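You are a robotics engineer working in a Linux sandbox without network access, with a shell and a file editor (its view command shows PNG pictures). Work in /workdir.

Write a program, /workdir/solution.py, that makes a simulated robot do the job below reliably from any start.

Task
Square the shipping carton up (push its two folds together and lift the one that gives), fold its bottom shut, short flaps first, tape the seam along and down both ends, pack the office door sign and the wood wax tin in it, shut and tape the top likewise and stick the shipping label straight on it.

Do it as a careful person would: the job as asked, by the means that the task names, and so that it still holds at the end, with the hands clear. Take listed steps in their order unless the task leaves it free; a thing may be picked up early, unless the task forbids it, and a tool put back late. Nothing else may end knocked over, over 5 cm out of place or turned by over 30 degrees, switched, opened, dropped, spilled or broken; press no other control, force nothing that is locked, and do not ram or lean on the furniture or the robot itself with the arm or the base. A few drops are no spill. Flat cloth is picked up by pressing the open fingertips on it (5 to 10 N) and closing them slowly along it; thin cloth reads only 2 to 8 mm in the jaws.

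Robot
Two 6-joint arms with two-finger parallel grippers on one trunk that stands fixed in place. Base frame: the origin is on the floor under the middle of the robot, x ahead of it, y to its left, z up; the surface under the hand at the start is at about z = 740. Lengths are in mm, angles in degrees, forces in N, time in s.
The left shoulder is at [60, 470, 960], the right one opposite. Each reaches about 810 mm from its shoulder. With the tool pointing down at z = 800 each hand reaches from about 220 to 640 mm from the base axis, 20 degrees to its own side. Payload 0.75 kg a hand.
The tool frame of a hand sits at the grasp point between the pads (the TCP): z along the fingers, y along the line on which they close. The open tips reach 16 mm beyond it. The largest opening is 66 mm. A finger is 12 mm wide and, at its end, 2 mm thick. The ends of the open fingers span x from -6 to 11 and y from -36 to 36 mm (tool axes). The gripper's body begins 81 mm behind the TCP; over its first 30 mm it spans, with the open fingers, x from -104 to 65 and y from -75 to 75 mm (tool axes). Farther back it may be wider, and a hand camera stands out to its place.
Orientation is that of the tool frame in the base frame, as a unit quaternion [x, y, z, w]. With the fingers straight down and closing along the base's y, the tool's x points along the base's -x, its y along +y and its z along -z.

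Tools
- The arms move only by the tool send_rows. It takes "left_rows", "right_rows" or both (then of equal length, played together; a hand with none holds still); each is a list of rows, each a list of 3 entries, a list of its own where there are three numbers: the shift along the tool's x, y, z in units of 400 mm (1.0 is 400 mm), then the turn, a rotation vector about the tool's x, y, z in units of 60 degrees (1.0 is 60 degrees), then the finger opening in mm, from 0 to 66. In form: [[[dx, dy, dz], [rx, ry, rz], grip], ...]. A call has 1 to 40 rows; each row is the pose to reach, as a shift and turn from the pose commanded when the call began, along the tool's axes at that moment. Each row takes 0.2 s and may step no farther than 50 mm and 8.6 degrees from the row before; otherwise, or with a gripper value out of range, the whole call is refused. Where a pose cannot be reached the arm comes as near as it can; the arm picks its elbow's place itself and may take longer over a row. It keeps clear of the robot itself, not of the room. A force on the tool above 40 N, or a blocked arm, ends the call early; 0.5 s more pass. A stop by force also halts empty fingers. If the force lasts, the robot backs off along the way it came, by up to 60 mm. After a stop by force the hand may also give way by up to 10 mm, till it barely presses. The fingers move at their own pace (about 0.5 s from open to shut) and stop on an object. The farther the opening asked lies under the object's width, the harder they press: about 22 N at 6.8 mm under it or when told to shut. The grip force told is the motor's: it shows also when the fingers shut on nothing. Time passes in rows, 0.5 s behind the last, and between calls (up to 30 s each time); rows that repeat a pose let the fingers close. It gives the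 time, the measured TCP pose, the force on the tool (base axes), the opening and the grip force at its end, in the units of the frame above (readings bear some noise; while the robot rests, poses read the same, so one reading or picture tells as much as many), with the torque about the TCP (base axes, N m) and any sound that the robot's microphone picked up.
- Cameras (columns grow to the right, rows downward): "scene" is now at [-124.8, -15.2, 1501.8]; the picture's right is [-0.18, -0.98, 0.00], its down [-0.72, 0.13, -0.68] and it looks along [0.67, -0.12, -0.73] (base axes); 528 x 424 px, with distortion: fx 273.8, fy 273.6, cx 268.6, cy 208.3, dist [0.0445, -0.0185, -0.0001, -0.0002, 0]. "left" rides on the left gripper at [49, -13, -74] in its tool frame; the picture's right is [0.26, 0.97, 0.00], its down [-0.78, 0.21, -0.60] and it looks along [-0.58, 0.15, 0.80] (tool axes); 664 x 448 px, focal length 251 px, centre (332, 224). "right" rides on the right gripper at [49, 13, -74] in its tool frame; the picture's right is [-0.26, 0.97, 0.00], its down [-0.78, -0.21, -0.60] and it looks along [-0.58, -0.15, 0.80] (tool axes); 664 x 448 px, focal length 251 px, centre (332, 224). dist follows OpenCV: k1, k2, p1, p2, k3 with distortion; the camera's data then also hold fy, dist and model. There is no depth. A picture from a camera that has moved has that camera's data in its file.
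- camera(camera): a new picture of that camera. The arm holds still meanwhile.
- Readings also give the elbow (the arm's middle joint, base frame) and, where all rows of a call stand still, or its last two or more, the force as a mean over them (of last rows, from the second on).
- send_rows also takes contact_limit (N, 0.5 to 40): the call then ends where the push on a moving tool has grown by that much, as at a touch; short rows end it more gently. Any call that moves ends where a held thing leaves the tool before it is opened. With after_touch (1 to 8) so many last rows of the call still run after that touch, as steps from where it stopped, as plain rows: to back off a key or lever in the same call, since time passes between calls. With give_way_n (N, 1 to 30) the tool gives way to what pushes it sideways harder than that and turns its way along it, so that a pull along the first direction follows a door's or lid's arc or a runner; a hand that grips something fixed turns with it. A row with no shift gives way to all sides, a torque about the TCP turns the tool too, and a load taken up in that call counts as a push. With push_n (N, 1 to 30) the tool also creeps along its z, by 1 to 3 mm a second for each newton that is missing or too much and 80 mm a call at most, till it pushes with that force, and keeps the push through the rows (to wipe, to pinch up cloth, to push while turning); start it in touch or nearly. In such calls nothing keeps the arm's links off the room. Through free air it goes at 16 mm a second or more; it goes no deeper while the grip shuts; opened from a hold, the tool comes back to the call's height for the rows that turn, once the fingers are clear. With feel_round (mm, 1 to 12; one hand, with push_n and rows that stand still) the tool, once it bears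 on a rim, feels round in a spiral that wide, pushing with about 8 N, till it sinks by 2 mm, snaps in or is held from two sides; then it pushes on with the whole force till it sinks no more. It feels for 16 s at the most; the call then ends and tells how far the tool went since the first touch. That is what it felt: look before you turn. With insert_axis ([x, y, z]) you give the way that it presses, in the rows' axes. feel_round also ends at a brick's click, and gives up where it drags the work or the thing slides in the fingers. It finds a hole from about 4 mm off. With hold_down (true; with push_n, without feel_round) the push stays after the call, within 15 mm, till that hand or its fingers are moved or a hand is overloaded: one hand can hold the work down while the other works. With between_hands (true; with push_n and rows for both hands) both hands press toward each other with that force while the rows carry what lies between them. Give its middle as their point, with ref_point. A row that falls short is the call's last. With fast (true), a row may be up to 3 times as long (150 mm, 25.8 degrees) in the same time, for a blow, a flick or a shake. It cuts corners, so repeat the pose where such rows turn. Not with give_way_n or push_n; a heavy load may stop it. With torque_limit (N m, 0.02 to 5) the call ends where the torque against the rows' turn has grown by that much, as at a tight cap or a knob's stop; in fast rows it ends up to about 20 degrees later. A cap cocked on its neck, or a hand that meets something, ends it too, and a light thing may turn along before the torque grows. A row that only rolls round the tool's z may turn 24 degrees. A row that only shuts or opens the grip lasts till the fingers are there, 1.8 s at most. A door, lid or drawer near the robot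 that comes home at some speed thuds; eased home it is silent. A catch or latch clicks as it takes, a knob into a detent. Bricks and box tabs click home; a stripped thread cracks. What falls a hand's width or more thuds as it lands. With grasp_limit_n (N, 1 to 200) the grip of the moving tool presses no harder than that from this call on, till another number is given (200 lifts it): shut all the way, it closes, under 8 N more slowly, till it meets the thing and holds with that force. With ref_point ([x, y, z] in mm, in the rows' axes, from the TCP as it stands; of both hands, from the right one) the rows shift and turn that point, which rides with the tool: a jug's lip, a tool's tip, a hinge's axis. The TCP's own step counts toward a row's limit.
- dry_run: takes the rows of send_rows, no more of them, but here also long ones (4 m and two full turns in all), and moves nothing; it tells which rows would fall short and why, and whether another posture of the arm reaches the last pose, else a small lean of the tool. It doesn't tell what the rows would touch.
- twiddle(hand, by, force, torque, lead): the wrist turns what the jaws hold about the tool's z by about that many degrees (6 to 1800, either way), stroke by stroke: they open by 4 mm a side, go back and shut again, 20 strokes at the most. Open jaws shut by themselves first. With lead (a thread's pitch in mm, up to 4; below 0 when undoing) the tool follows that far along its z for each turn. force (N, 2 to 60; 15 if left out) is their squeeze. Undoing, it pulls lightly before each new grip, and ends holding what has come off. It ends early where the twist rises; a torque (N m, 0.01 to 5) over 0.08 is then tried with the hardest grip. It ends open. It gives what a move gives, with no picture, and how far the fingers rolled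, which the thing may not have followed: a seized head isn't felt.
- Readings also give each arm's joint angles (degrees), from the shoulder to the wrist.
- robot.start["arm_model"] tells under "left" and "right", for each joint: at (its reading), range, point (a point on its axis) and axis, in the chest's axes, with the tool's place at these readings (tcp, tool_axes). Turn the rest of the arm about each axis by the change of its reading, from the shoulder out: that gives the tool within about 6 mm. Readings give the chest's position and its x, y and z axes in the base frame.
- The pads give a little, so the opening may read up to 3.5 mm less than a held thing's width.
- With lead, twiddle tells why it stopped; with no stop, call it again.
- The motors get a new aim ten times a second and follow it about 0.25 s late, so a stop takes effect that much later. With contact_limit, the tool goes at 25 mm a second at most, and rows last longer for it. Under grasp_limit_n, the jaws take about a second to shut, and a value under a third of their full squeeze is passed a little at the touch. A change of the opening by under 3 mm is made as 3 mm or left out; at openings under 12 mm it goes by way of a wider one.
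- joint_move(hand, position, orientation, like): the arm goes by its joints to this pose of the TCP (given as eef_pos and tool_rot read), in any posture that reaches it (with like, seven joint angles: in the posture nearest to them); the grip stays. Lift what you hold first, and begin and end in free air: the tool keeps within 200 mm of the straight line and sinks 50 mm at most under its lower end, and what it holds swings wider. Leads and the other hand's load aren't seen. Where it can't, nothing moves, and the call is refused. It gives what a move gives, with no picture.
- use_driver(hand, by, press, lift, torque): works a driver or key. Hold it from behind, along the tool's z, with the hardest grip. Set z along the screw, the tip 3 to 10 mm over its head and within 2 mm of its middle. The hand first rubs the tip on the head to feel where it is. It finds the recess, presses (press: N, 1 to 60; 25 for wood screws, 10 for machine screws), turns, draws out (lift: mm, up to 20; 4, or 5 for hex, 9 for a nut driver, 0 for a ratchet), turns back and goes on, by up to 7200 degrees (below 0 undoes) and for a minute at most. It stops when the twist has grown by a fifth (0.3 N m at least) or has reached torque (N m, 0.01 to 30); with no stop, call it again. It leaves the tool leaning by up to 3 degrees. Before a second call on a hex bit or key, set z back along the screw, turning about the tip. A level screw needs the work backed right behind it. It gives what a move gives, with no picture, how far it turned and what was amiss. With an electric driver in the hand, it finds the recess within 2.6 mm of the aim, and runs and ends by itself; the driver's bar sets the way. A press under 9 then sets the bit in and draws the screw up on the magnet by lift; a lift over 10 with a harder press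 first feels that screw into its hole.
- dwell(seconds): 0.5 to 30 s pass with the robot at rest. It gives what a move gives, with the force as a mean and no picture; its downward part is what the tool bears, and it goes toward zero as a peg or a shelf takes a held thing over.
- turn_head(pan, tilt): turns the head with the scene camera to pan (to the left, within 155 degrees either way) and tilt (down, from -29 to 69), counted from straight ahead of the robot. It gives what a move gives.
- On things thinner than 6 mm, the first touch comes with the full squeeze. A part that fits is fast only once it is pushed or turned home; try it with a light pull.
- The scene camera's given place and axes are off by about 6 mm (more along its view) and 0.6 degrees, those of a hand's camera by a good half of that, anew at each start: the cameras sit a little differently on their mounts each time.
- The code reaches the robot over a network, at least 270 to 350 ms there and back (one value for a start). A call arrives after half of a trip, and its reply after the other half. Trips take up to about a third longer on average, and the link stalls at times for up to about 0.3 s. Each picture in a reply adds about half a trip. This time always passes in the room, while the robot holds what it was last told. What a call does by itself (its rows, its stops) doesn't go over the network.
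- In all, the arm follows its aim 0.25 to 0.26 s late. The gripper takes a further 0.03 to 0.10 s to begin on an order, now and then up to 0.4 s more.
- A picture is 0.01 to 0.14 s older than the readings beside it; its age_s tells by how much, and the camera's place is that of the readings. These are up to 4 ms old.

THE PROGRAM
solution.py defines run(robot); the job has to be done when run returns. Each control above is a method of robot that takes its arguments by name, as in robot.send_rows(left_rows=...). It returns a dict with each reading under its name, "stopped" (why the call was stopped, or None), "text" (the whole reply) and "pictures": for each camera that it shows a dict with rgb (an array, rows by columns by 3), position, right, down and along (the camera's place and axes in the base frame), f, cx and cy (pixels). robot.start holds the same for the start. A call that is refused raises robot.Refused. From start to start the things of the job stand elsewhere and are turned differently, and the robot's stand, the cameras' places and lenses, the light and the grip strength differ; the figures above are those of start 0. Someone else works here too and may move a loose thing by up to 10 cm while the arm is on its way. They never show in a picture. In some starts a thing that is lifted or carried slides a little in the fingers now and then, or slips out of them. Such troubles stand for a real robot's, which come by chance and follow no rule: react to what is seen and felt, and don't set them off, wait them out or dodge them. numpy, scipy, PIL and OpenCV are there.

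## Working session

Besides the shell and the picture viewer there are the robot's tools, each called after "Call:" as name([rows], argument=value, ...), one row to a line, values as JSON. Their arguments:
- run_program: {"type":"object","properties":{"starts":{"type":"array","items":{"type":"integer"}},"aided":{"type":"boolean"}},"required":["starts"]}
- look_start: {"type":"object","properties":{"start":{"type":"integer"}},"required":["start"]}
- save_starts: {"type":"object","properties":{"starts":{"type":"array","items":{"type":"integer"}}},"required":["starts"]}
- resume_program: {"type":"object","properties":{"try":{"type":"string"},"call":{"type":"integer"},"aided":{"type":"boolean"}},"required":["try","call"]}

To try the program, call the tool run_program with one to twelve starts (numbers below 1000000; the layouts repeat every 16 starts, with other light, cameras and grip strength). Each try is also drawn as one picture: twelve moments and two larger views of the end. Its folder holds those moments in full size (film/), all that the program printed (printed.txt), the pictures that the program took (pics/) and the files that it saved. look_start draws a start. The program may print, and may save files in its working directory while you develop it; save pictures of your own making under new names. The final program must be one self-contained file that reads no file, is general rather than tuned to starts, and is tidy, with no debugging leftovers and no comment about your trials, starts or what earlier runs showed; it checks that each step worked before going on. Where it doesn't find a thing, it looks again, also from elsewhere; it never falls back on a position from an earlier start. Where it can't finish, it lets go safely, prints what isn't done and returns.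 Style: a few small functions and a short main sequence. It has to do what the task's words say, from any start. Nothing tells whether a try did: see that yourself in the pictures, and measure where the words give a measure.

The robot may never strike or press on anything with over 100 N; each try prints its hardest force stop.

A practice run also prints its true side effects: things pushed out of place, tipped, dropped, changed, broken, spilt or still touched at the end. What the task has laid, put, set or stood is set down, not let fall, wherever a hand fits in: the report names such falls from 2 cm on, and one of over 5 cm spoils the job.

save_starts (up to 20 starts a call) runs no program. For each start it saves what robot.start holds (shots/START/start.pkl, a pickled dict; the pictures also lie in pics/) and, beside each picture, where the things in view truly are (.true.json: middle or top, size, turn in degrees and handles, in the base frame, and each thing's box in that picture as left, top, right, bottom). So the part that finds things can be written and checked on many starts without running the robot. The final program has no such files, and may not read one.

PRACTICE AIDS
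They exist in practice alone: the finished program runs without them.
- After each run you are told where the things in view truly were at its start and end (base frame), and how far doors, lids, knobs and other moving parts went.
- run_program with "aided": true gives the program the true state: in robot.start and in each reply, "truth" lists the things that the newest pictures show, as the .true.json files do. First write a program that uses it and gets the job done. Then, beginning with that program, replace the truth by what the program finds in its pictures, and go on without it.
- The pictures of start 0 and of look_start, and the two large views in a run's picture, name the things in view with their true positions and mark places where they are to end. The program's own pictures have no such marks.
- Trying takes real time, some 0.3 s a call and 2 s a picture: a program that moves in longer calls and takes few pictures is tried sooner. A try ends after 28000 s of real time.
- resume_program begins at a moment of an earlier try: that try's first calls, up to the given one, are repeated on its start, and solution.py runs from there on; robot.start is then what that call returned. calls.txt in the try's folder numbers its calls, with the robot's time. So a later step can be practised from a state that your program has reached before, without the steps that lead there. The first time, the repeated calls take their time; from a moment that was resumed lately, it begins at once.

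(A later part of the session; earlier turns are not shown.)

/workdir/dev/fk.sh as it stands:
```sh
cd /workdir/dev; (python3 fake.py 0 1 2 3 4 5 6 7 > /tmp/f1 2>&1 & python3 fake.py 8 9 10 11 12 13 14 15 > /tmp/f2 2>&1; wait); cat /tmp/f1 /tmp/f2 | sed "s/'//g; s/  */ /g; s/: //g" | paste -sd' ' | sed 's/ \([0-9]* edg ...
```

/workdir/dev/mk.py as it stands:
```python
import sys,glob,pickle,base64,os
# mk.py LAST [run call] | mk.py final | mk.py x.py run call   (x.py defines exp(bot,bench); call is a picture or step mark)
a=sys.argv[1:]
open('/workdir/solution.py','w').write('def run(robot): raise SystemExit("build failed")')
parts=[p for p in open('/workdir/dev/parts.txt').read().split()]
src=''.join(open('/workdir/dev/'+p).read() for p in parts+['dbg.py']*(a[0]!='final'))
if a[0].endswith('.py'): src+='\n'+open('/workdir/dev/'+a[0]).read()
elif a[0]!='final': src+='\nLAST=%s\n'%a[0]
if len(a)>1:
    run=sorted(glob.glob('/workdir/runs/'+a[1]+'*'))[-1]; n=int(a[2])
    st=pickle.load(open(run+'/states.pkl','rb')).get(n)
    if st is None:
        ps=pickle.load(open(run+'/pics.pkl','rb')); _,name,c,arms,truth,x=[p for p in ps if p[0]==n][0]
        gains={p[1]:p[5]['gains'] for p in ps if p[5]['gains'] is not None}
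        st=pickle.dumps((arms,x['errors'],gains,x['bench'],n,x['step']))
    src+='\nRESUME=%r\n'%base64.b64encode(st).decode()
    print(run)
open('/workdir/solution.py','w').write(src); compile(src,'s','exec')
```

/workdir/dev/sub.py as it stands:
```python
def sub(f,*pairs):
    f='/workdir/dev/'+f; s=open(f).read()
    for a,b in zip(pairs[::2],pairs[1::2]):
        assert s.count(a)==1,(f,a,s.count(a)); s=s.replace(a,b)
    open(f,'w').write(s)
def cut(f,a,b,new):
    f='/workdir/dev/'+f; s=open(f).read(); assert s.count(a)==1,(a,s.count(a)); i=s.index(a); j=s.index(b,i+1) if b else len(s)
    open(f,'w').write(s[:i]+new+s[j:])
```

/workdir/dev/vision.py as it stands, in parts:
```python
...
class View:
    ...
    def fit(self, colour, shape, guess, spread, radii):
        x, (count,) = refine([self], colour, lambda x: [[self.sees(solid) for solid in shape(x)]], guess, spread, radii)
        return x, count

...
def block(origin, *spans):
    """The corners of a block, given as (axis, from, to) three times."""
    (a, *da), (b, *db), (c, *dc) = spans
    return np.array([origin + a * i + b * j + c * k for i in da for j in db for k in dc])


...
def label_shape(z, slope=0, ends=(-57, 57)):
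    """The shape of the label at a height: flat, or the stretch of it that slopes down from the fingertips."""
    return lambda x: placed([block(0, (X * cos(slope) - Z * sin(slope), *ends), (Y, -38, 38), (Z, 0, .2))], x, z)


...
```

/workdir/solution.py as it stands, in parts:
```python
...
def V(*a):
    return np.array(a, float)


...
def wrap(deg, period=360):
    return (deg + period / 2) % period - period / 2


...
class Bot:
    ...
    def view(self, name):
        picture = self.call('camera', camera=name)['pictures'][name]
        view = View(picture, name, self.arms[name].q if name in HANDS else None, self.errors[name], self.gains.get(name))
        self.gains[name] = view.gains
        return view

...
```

```bash
cd /workdir; cat dev/motion.py | sed -n 1,241p; awk 'length>124 {print FILENAME": "FNR": "$0}' dev/core.py dev/motion.py dev/vision.py dev/bench.py dev/job.py
```

```text
# ---------------------------------------------------------------- motion

REST = {'left': (V(240, 430, 1070), rot(Y, -20) @ frame(-Z, Y)), 'right': (V(230, -490, 1070), rot(Y, -20) @ frame(-Z, Y))}


class Arm:
    """One arm. Poses are true ones: the calibrated errors are taken out on the way to the motors."""

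    def __init__(self, hand, reading):
        self.hand = hand
        self.offsets, self.base, self.trim = np.zeros(6), np.zeros(3), np.zeros(6)
        self.read(reading)
        self.adopt(self.raw)
        self.lost = True
        self.grip = float(np.clip(self.width, 0, 66))

    def read(self, reading):
        def get(name):
            return reading[self.hand + '_' + name]

        self.raw = V(*get('eef_pos')), Rotation.from_quat(get('tool_rot')).as_matrix()
        self.q = np.delete(V(*get('joint angles')), 2)
        self.force, self.width = V(*get('force')), get('width')

    @property
    def pose(self):
        p, R = forward(self.hand, self.q + self.offsets)
        return p + self.base, R

    @property
    def tip(self):
        p, R = self.pose
        return p + TIP * R[:, 2]

    def shifted(self, p, R, sign):
        """The pose with the joint offsets added or taken off. The wrist's fades out where its way is uncertain."""
        q = inverse(self.hand, p, R, 1 if self.q[4] > 0 else -1)
        return forward(self.hand, q + sign * self.offsets * V(1, 1, 1, 1, min(1, abs(q[4]) / 15), 1))

    def command(self, p, R):
        return self.shifted(p + self.trim[:3] - self.base, turn_by(self.trim[3:]) @ R, -1)

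    def adopt(self, sent):
        """Takes note of a commanded pose that the robot has set by itself."""
        p, R = self.shifted(*sent, 1)
        self.sent, self.aim = sent, (p + self.base - self.trim[:3], turn_by(-self.trim[3:]) @ R)

    def miss(self):
        p, R = self.pose
        return np.r_[self.aim[0] - p, turn_of(self.aim[1] @ R.T)]

    def learn(self):
        """Takes the present miss out of the later moves."""
        most = V(9, 9, 9, 3, 3, 3)
        self.trim += np.clip(self.miss() * V(1, 1, 1, .7, .7, .7), -most, most)

    def arc(self, p, R, grip=None):
        """Waypoints of a move on which the tool's point goes straight, and its axes turn as the joints find easiest."""
        q0, q1 = inverse(self.hand, *self.aim, 1), inverse(self.hand, p, R, 1)
        steps = np.linspace(0, 1, int(np.abs(q1 - q0).max() / 6) + 2)[1:]
        bowed = [forward(self.hand, q0 + (q1 - q0) * t) for t in steps]
        straight = [(self.aim[0] + (p - self.aim[0]) * t, axes) for t, (_, axes) in zip(steps, bowed)]
        if ease(self.hand, [self.aim] + straight) < min(5, ease(self.hand, [self.aim]) - 2, ease(self.hand, [(p, R)]) - 2):
            straight = [(V(*b[:2], max(b[2], s[2])), axes) for (b, axes), (s, _) in zip(bowed, straight)]
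        return [(*pose, grip) for pose in straight]


def between(a, b, t):
    return a[0] + (b[0] - a[0]) * t, a[1] @ turn_by(turn_of(a[1].T @ b[1]) * t)


def paced(start, poses):
    """The start and the poses, none of them farther from the one before than a row may step."""
    path = [start]
    for pose in poses:
        steps = max(norm(pose[0] - path[-1][0]) / 49, norm(turn_of(path[-1][1].T @ pose[1])) / 7.8)
        path.append(pose if steps < 1 else between(path[-1], pose, 1 / steps))
    return path


def row(base, pose, grip):
    return [list(base[1].T @ (pose[0] - base[0]) / 400), list(turn_of(base[1].T @ pose[1]) / 60), float(grip)]


def together(*stations):
    return {hand: [station[hand] for station in stations] for hand in HANDS}


class Bot:
    def __init__(self, robot):
        self.robot, self.heard, self.most_rows = robot, '', 40
        self.arms = {hand: Arm(hand, robot.start) for hand in HANDS}
        self.left, self.right = self.arms.values()
        self.errors = {'scene': np.zeros(6), 'left': np.zeros(15), 'right': np.zeros(15)}
        self.gains = {}

    def call(self, name, **args):
        try:
            reply = getattr(self.robot, name)(**args)
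        except self.robot.Refused as refusal:
            if name == 'send_rows':
                self.most_rows = 8
                self.call('dwell', seconds=.5)
                for arm in self.arms.values():
                    arm.adopt(arm.raw)
                    arm.lost = True
            raise Trouble(str(refusal)) from None
        if 'left_eef_pos' in reply:
            for arm in self.arms.values():
                arm.read(reply)
        if reply.get('stopped'):
            for arm in self.arms.values():
                if arm.hand + '_rows' not in args:
                    arm.adopt(arm.raw)
                arm.lost = True
        self.heard += reply['text'].partition('heard:')[2].partition('\n')[0]
        return reply

    def view(self, name):
        picture = self.call('camera', camera=name)['pictures'][name]
        view = View(picture, name, self.arms[name].q if name in HANDS else None, self.errors[name], self.gains.get(name))
        self.gains[name] = view.gains
        return view

    def correct(self, errors):
        self.errors = errors
        for hand, arm in self.arms.items():
            arm.offsets, arm.base = errors[hand][6:12], errors[hand][12:]
            arm.adopt(arm.sent)

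    def sample(self, paths, step, turn):
        """Cuts waypoints (place[, axes[, opening]]; None keeps one) into rows that the hands play together."""
        now = {h: (*self.arms[h].aim, self.arms[h].grip) for h in paths}
        dense = {h: [] for h in paths}
        for k in range(max(map(len, paths.values()))):
            goal = {}
            for h, path in paths.items():
                given = (*path[min(k, len(path) - 1)], None, None)
                goal[h] = tuple(old if new is None else new for old, new in zip(now[h], given))
            n = max(max(norm(goal[h][0] - now[h][0]) / step, norm(turn_of(now[h][1].T @ goal[h][1])) / turn)
                    for h in paths)
            n = max(1, int(np.ceil(n)))
            for h in paths:
                dense[h] += [(*between(now[h], goal[h], i / n), goal[h][2]) for i in range(1, n + 1)]
            now = goal
        return dense

    def play(self, dense, options):
        """Sends one call's rows, and tells why it was stopped, if it was."""
        sent = {h: paced(self.arms[h].sent, [self.arms[h].command(p, R) for p, R, _ in d]) for h, d in dense.items()}
        rows = {h + '_rows': [row(s[0], pose, w[2]) for pose, w in zip(s[1:], dense[h])] for h, s in sent.items()}
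        reply = self.call('send_rows', **rows, **options)
        stopped = reply['stopped'] or 'a pose is out of reach' * ('out of reach' in reply['text'])
        for h, s in sent.items():
            arm = self.arms[h]
            arm.grip, arm.lost = dense[h][-1][2], arm.lost or bool(stopped) or 'push_n' in options
            if 'as far along' in stopped:
                k = int(stopped.split('row ')[1].split()[0])
                line = s[k][0] - s[k - 1][0]
                arm.adopt(between(s[k - 1], s[k], (arm.raw[0] - s[k - 1][0]) @ line / max(line @ line, 1e-6)))
            elif stopped:
                arm.adopt(arm.raw)
            else:
                arm.sent, arm.aim = s[-1], dense[h][-1][:2]
        return stopped

    def push_on(self, step=30, turn=6.5, hold=0, **args):
        """Moves the named hands through their waypoints till something stops them, and tells what did."""
        paths = {h: args.pop(h) for h in HANDS if h in args}
        dense = self.sample({h: p if isinstance(p, list) else [p] for h, p in paths.items()}, step, turn)
        dense = {h: d + d[-1:] * hold for h, d in dense.items()}
        stopped = ''
        while not stopped and next(iter(dense.values())):
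            n = min(self.most_rows, len(next(iter(dense.values()))))
            for h, d in dense.items():
                n = min([n] + [k for k in range(1, n) if norm(turn_of(self.arms[h].aim[1].T @ d[k][1])) > 100])
            stopped = self.play({h: d[:n] for h, d in dense.items()}, args)
            dense = {h: d[n:] for h, d in dense.items()}
        return stopped

    def move(self, **args):
        stopped = self.push_on(**args)
        check(not stopped, stopped)

    def can_follow(self, hand, path):
        """Whether the arm can fly to these waypoints and go through them without meeting the robot's body."""
        arm = self.arms[hand]
        rows = [row(arm.sent, arm.command(p, R), arm.grip) for p, R, *_ in (arm.arc(*path[0])[::2] + path)[-40:]]
        return 'short by' not in self.call('dry_run', **{hand + '_rows': rows})['text']

    def grip(self, hold=2, **openings):
        self.move(hold=hold, **{h: (None, None, opening) for h, opening in openings.items()})

    def rise(self, hand, by):
        p, R = self.arms[hand].aim
        self.move(**{hand: reaching(hand, p + Z * by, R, ahead=0)})

    def fly(self, **goals):
        """Moves through free air."""
        for h in goals:
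            if self.arms[h].lost or self.arms[h].q[4] < 0:
                self.resync(h)
            self.arms[h].trim = np.zeros(6)
            self.arms[h].adopt(self.arms[h].sent)
        self.move(step=38, **{h: self.arms[h].arc(*goal) for h, goal in goals.items()})

    def rest(self, *hands):
        away = [h for h in hands or HANDS if self.arms[h].lost or norm(self.arms[h].aim[0] - REST[h][0]) > 1]
        if away:
            self.fly(**{h: REST[h] for h in away})

    def settle(self, *hands, tolerance=1.5, tries=3):
        """Takes out the sag and lag of the soft joints."""
        for _ in range(tries):
            off = [h for h in hands if norm(self.arms[h].miss() * V(1, 1, 1, 1.5, 1.5, 1.5)) > tolerance]
            if not off:
                return
            for h in off:
                self.arms[h].learn()
            self.move(**{h: self.arms[h].aim for h in off})

    def lead(self, **goals):
        """Moves a short way against a load, and makes up for the soft joints' lag from there on."""
        self.move(step=7, **goals)
        for h in goals:
            self.arms[h].learn()

    def resync(self, hand):
        """Makes the commanded pose a known one again, with the wrist bent down."""
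        arm = self.arms[hand]
        q = np.clip(inverse(hand, *arm.raw, 1), LOW + 1, HIGH - 1)
        p, R = forward(hand, q)
        try:
            self.call('joint_move', hand=hand, position=list(p), like=list(np.insert(q, 2, 0)),
                      orientation=list(Rotation.from_matrix(R).as_quat()))
        except Trouble:
            return
        arm.trim, arm.lost = np.zeros(6), False
        arm.adopt((p, R))
dev/vision.py: 212:             solids.append(block(middle + out * 2 + up * (50.5, 46.8)[k % 2], (along, 3 - half, half - 3), (way, 0, 76), (face, -2, 2)))
dev/bench.py: 68:         self.gun = Thing('tape gun', 'gun', gun_shape, (-154, 154, -62, 62), 'right', 22, (480, -520, 10), range(-80, 81, 5))
dev/bench.py: 124:         looks = [(30, range(-10, 11, 5)), (130, range(-40, 41, 5))] + [(280, range(a, a + 45, 5)) for a in (-90, -45, 0, 45)]
dev/job.py: 21:     return max((Pose(*place(shift)[:2], away + wrap(place.yaw + flip - away, 360)) for flip in (0, 180) for shift in shifts),
dev/job.py: 414:         lean, apart = np.interp(v, (20, 35, 65), (42, 35, 25)) + max(z - 55, 0) / 4, np.interp(v, (20, 35, 70), (12, 0, -12))
dev/job.py: 665:     seen, count = bot.view('scene').fit('paper', label_shape(z + 2, 30, (5, 94)), V(x, y, spot.yaw), (15, 15, 20), (8, 6, 4, 3, 2))
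```

```bash
cd /workdir; cat dev/bench.py
```

```text
# ---------------------------------------------------------------- the bench

FEEDER = TABLE + 75
TOPS = {lying: TABLE, inverted: TABLE + 181, upright: TABLE + 107}
LYING = [(lying, (shear,)) for shear in (2, 20, 40, 60, 80)]
ERECT = [(inverted, (shear, 0, 0, 0, 0)) for shear in (70, 90, 110)]
SKEW, OPEN, SPREAD, HALF = (65, 0, 0, 0, 0), (90, 0, 0, 0, 0), (90, -14, 0, -14, 0), (90, -14, 90, -14, 0)
FOLDED, AJAR, SHUT = (90, -11, 90, -14, 90), (90, 50, 90, 50, 90), (90, 90, 90, 90, 90)


def grasp_axes(place):
    return frame(-Z * cos(14) + place.u * sin(14), place.v)


def grasp_ease(place):
    return ease('left', [(place(0, 0, 21), grasp_axes(place))])


class Thing:
    """A loose thing: its looks and bounds, the hand for it, its width in the jaws, and the part of the table to search."""

    def __init__(self, name, colour, shape, bounds, hand, width, region, turns):
        self.name, self.colour, self.shape, self.bounds = name, colour, shape, bounds
        self.hand, self.width, self.region, self.turns = hand, width, V(*region), turns
        self.place = self.home = self.axes = self.style = None
        self.held = False

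    def outline(self, place=None):
        return (place or self.place).outline(*self.bounds)

    def sight(self, view, guess, reach, turns, shape=None):
        """Its place, if the view shows it within reach of the guess."""
        shape = shape or self.shape
        match, x = search(view, self.colour, shape, guess, reach, turns if len(self.turns) > 1 else [0])
        radii = (4, 3, 2, 2) if view.name == 'scene' else (16, 8, 4, 3)
        x, count = view.fit(self.colour, shape, x, (15, 15, 8), radii)
        return Pose(*x) if match > .45 and count > 10 else None

    def carried(self, place, z):
        """The hand's pose that holds it that far above a place."""
        return reaching(self.hand, place(0, 0, 21 + z), rot(Z, place.yaw) @ self.axes, ahead=0)[:2]

    def take(self, bot):
        bot.grip(**{self.hand: 0}, hold=3)
        self.held = abs(bot.arms[self.hand].width - self.width) < 5
        check(self.held, 'the %s was missed' % self.name)

    def still_held(self, bot):
        self.held = self.held and bot.arms[self.hand].width > self.width - 8
        return self.held

    def let_go(self, bot, opening):
        check(self.still_held(bot), 'the %s has slipped from the hand' % self.name)
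        self.held = False
        bot.grip(**{self.hand: opening})


class Bench:
    """What is known of the table and the things on it."""

    def __init__(self, bot):
        self.bot = bot
        self.edge = self.site = self.taping_site = self.box = self.shape = self.state = self.view = self.grip = None
        self.sign = Thing('door sign', 'wood', sign_shape, (-75, 75, -23, 23), 'left', 45, (430, 150, 0), range(-90, 90, 6))
        self.tin = Thing('wax tin', 'lid', tin_shape, (-27, 27, -27, 27), 'left', 54, (430, 150, 0), [0])
        self.gun = Thing('tape gun', 'gun', gun_shape, (-154, 154, -62, 62), 'right', 22, (480, -520, 10), range(-80, 81, 5))
        self.label = Thing('label', 'paper', label_shape(FEEDER), (-57, 86, -60, 60), 'left', 0, (570, 130, 0),
                           range(-60, 61, 5))
        self.things = self.sign, self.tin, self.gun, self.label

    def obstacles(self, *spared):
        return np.vstack([thing.outline() for thing in self.things if thing.place and thing not in spared])

    def glance(self, hand, target):
        """A picture of the target from the hand's camera, high above it."""
        away = bearing(heading(target - SHOULDER[hand]))
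        R = frame(-Z * cos(20) + away * sin(20), np.cross(Z, away))
        self.bot.fly(**{hand: reaching(hand, target - away * 90 + Z * 270, R, 66)})
        return self.bot.view(hand)

    def find(self, thing, view=None):
        """Looks for a thing with the scene camera, and then with a hand's camera from several places."""
        if view is None:
            self.bot.rest()
            view = self.bot.view('scene')
        place = thing.sight(view, thing.region, 180 if thing is self.label else 290, thing.turns)
        for dx, dy in ((0, 0), (-100, 120), (100, 120), (-100, -120), (100, -120)):
            if place is None:
                guess = thing.region + V(dx, dy, 0)
                place = thing.sight(self.glance(thing.hand, V(*guess[:2], TABLE)), guess, 140, thing.turns)
        check(place, 'the %s is not to be seen' % thing.name)
        thing.place = place
        return place

    def close_in(self, thing, hover):
        """Brings the hand to hover(place) over a thing, and follows the thing if it is not where it was."""
        for _ in range(5):
            before = thing.place
            self.bot.fly(**{thing.hand: hover(before)})
            place = thing.sight(self.bot.view(thing.hand), before.values, 120, range(-40, 41, 5))
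            thing.place = place or self.find(thing)
            if place and place.near(before, 15, 8):
                return place
        raise Trouble('the %s does not stay in sight' % thing.name)

    def sight_carton(self, view, states, guess, reach, turns):
        """How well the view bears out the best of these states, and its shape and values."""
        def fitted(shape, state):
            x = search(view, 'card', shape, V(*guess, *state), reach, turns, 5)[1]
            x[2] = x[2] if shape is lying else wrap(x[2] + 60, 180) - 60
            x = search(view, 'card', shape, x, 40, range(-10, 11, 5))[1]
            x = view.fit('card', shape, x, (15, 15, 6, 10, 15, 15, 15, 15)[:len(x)], (6, 4, 3, 2, 2))[0]
            return view.bears_out('card', shape(x)), shape, x

        return max((fitted(*state) for state in states), key=lambda option: option[0])

    def carton(self, *states, clear=True):
        """Finds the carton, in one of these states, with the hands out of the way. Gives the middle of its top."""
        if clear:
            self.bot.rest()
        view = self.view = self.bot.view('scene')
        looks = [(30, range(-10, 11, 5)), (130, range(-40, 41, 5))] + [(280, range(a, a + 45, 5)) for a in (-90, -45, 0, 45)]
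        best = 0,
        for reach, turns in looks if clear else looks[:2]:
            if best[0] < .75:
                seen = self.sight_carton(view, states, self.box.values, reach, turns)
                best = seen if seen[0] > best[0] + .08 else best
        share, shape, x = best
        check(share > (.5 if clear else .3), 'the carton is not as it should be')
        self.shape, self.state, self.box = shape, x[3:], Pose(*x[:3], TOPS[shape])
        return self.box

    def light(self, us, vs, z=0):
        """How bright (as a logarithm) these places on the carton were when it was last seen."""
        return np.log(np.median(self.view.at(self.view.light, np.array([self.box(u, v, z) for u in us for v in vs]))) + 1)

    def lies_folded(self, hand):
        """Whether the short flap on that side lay level when the carton was last seen.

        The far one is then brighter than the gap before it. The near one is lit like the far one, not like its wall.
        """
        vs = range(-20, 51, 10)
        far, gap, near = (self.light(us, vs) for us in ((55, 70, 85), (15, 22), (-95, -80, -65)))
        return far - gap > .55 if hand == 'right' else abs(near - far) < abs(near - self.light([-114], vs, -25)) + .05

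    def creased(self, hand):
        """Whether the long flap on that side leaned far inward. The near one then hides the short flaps' dark gap."""
        vs = range(-45, -14, 5)
        return self.state[3] > 38 if hand == 'left' else self.light((55, 70, 85), vs) - self.light((15, 22), vs) < .5

    def lies_shut(self):
        """Whether the carton, as last seen, has an even top, with no dark gap or raised flap."""
        points = np.array([self.box(u, v) for u in range(5, 96, 15) for v in (-55, -35, -15, 15, 35, 55)])
        light = self.view.at(self.view.light, points) + 1
        return np.mean(abs(np.log(light / np.median(light))) < .3) > .88

    def taped(self):
        """The share of the seam, and of the end in view, that had tape on both sides when the carton was last seen."""
        line = [self.box(u) for u in range(-105, 106, 15)]
        for end in -1, 1:
            if self.box.local(self.view.eye)[0] * end > 300:
                line += [self.box(114 * end, 0, z) for z in (-10, -20, -30)]
        warm = self.view.at(self.view.warm, np.array([[p + self.box.v * v for v in (-8, 8, -52, 52)] for p in line]))
        return np.mean(warm[:, :2].min(1) - warm[:, 2:].mean(1) > .1)

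    def labelled(self):
        """The label's place, if it lay on the carton when that was last seen."""
        top = self.box.o[2]
        place = self.label.sight(self.view, self.box.values, 70, range(-30, 31, 5), label_shape(top))
        return place and place.at(top)

    def holds(self, thing):
        """Whether a look from above shows the thing in the open carton."""
        view = self.glance('left', self.box(0, 0, -90))
        floor = np.array([self.box(u, v, -78) for u in range(-90, 91, 4) for v in range(-56, 57, 4)])
        return view.at(view.colours[thing.colour][1], floor).mean() > thing.width * thing.bounds[1] / 50000

    def hover(self, **goals):
        """Flies to the carton, and makes sure that it is still where it was seen."""
        self.bot.fly(**goals)
        view, x = self.bot.view('scene'), np.r_[self.box.values, self.state]
        here, around = (search(view, 'card', self.shape, x, reach, turns)[0]
                        for reach, turns in ((6, [0]), (120, range(-30, 31, 6))))
        check(here > around - .07, 'the carton has been moved')

    def free_spot(self, thing):
        """A bare place on the left of the table, clear of the work on the carton."""
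        xs, ys = np.arange(150, 750, 4), np.arange(150, 600, 4)
        view = self.bot.view('scene')
        bare = view.at(view.table, level_grid(xs, ys, TABLE)) > .5
        room = cv2.distanceTransform(cv2.medianBlur(bare.astype(np.uint8), 3), cv2.DIST_L2, 3) * 4

        def clearance(spot):
            cells = ((thing.outline(spot)[:, :2] - 150) / 4).round().astype(int)
            return min(room[cells[:, 1], cells[:, 0]].min(), spot.gap(self.obstacles(thing), *thing.bounds), 36)

        def merit(spot):
            return clearance(spot) + min(grasp_ease(spot), 10) - abs(spot.o[1] - 330) / 10 - (spot.o[0] - self.edge) / 12

        spot = max((Pose(x, y, 0) for x in range(int(self.edge) + 50, 620, 10) for y in range(280, 430, 10)), key=merit)
        check(clearance(spot) > 12, 'there is no room for the %s' % thing.name)
        return spot


def calibrate(bot, bench):
    """Looks at the flat carton from many sides, to learn the errors of the arms and the cameras."""
    bot.call('turn_head', pan=0, tilt=54)
    for hand in HANDS:
        bot.view(hand)
    bot.rest()
    views = [bot.view('scene')]
    match, flat = search(views[0], 'card', flat_carton, V(450, -120, -90), 280, range(-70, 71, 4))
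    check(match > .6, 'the flat carton is not to be seen')
    for k in range(8):
        poses = {hand: survey_pose(hand, k, Pose(*flat)(75)) for hand in HANDS}
        poses = {hand: pose for hand, pose in poses.items() if pose}
        if poses:
            bot.fly(**poses)
        views += [bot.view(hand) for hand in poses]
    bot.rest()
    views.append(bot.view('scene'))
    errors, counts = solve_errors(views, flat)
    check(min(counts[0], counts[-1], np.percentile(counts, 20)) > 45, 'the views of the carton disagree')
    bot.correct(errors)
    bench.box = Pose(*flat)


def survey(bot, bench):
    """Finds the table's near edge and the things on it."""
    bot.rest()
    view, xs = bot.view('scene'), np.arange(150, 450, 2)
    share = view.at(view.table, level_grid(xs, np.arange(-400, 341, 20), TABLE)).mean(0)
    bench.edge = float(xs[gaussian_filter1d(share, 4, order=1).argmax()])
    far = max(bench.edge - 265, 0)
    bench.site, bench.taping_site = Pose(340 + far, -90, -35), Pose(340 + far, -130 - .6 * far, -41 - .11 * far)
    for thing in bench.things:
        bench.find(thing, view)
```

```bash
cd /workdir/dev; cp ../solution.py /tmp/before.py; python3 - <<'E'
from sub import sub
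sub('vision.py',"solids.append(block(middle + out * 2 + up * (50.5, 46.8)[k % 2], (along, 3 - half, half - 3), (way, 0, 76), (face, -2, 2)))",
"solids.append(block(middle + out * 2 + up * (50.5, 46.8)[k % 2],\n                                (along, 3 - half, half - 3), (way, 0, 76), (face, -2, 2)))")
sub('bench.py',"(480, -520, 10), range(-80, 81, 5))","(480, -520, 10),\n                         range(-80, 81, 5))",
"looks = [(30, range(-10, 11, 5)), (130, range(-40, 41, 5))] + [(280, range(a, a + 45, 5)) for a in (-90, -45, 0, 45)]",
"looks = [(30, range(-10, 11, 5)), (130, range(-40, 41, 5))]\n        looks += [(280, range(a, a + 45, 5)) for a in (-90, -45, 0, 45)]")
sub('job.py',"for flip in (0, 180) for shift in shifts),\n               key=merit)","for flip in (0, 180) for shift in shifts), key=merit)",
"wrap(place.yaw + flip - away, 360)) for flip","wrap(place.yaw + flip - away, 360))\n                for flip",
"lean, apart = np.interp(v, (20, 35, 65), (42, 35, 25)) + max(z - 55, 0) / 4, np.interp(v, (20, 35, 70), (12, 0, -12))",
"lean = np.interp(v, (20, 35, 65), (42, 35, 25)) + max(z - 55, 0) / 4\n        apart = np.interp(v, (20, 35, 70), (12, 0, -12))",
"    seen, count = bot.view('scene').fit('paper', label_shape(z + 2, 30, (5, 94)), V(x, y, spot.yaw), (15, 15, 20), (8, 6, 4, 3, 2))",
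"    hanging = label_shape(z + 2, 30, (5, 94))\n    seen, count = bot.view('scene').fit('paper', hanging, V(x, y, spot.yaw), (15, 15, 20), (8, 6, 4, 3, 2))")
E
cd /workdir; python3 dev/mk.py final; diff /tmp/before.py solution.py; sh dev/fk.sh 2>&1 | tail -12; python3 dev/mk.py final
```

```text
641c641,642
<             solids.append(block(middle + out * 2 + up * (50.5, 46.8)[k % 2], (along, 3 - half, half - 3), (way, 0, 76), (face, -2, 2)))
---
>             solids.append(block(middle + out * 2 + up * (50.5, 46.8)[k % 2],
>                                 (along, 3 - half, half - 3), (way, 0, 76), (face, -2, 2)))
798c799,800
<         self.gun = Thing('tape gun', 'gun', gun_shape, (-154, 154, -62, 62), 'right', 22, (480, -520, 10), range(-80, 81, 5))
---
>         self.gun = Thing('tape gun', 'gun', gun_shape, (-154, 154, -62, 62), 'right', 22, (480, -520, 10),
>                          range(-80, 81, 5))
854c856,857
<         looks = [(30, range(-10, 11, 5)), (130, range(-40, 41, 5))] + [(280, range(a, a + 45, 5)) for a in (-90, -45, 0, 45)]
---
>         looks = [(30, range(-10, 11, 5)), (130, range(-40, 41, 5))]
>         looks += [(280, range(a, a + 45, 5)) for a in (-90, -45, 0, 45)]
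990,991c993,994
<     return max((Pose(*place(shift)[:2], away + wrap(place.yaw + flip - away, 360)) for flip in (0, 180) for shift in shifts),
<                key=merit)
---
>     return max((Pose(*place(shift)[:2], away + wrap(place.yaw + flip - away, 360))
>                 for flip in (0, 180) for shift in shifts), key=merit)
1383c1386,1387
<         lean, apart = np.interp(v, (20, 35, 65), (42, 35, 25)) + max(z - 55, 0) / 4, np.interp(v, (20, 35, 70), (12, 0, -12))
---
>         lean = np.interp(v, (20, 35, 65), (42, 35, 25)) + max(z - 55, 0) / 4
>         apart = np.interp(v, (20, 35, 70), (12, 0, -12))
1634c1638,1639
<     seen, count = bot.view('scene').fit('paper', label_shape(z + 2, 30, (5, 94)), V(x, y, spot.yaw), (15, 15, 20), (8, 6, 4, 3, 2))
---
>     hanging = label_shape(z + 2, 30, (5, 94))
>     seen, count = bot.view('scene').fit('paper', hanging, V(x, y, spot.yaw), (15, 15, 20), (8, 6, 4, 3, 2))
4 edge 236.0  1277s set_down:l=3(straight@758)
5 edge 272.0  1287s set_down:l=3(straight@757)
6 edge 320.0  TROUBLE make room the door sign is not where it was put  1294s set_down:l=3(straight@757)
7 edge 234.0  1279s set_down:l=3(straight@757)
8 edge 288.0  1268s set_down:l=3(straight@757) take_gun:r=4(straight@792)
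9 edge 226.0  1277s set_down:l=3(straight@758)
10 edge 298.0  1284s set_down:l=3(straight@758)
11 edge 230.0  1251s 
12 edge 232.0  1274s set_down:l=3(straight@758)
13 edge 328.0  1280s set_down:l=3(straight@757) hold_aside:l=3(q1+@812)
14 edge 222.0  1284s set_down:l=3(straight@758)
15 edge 224.0  1279s set_down:l=3(straight@757)
```

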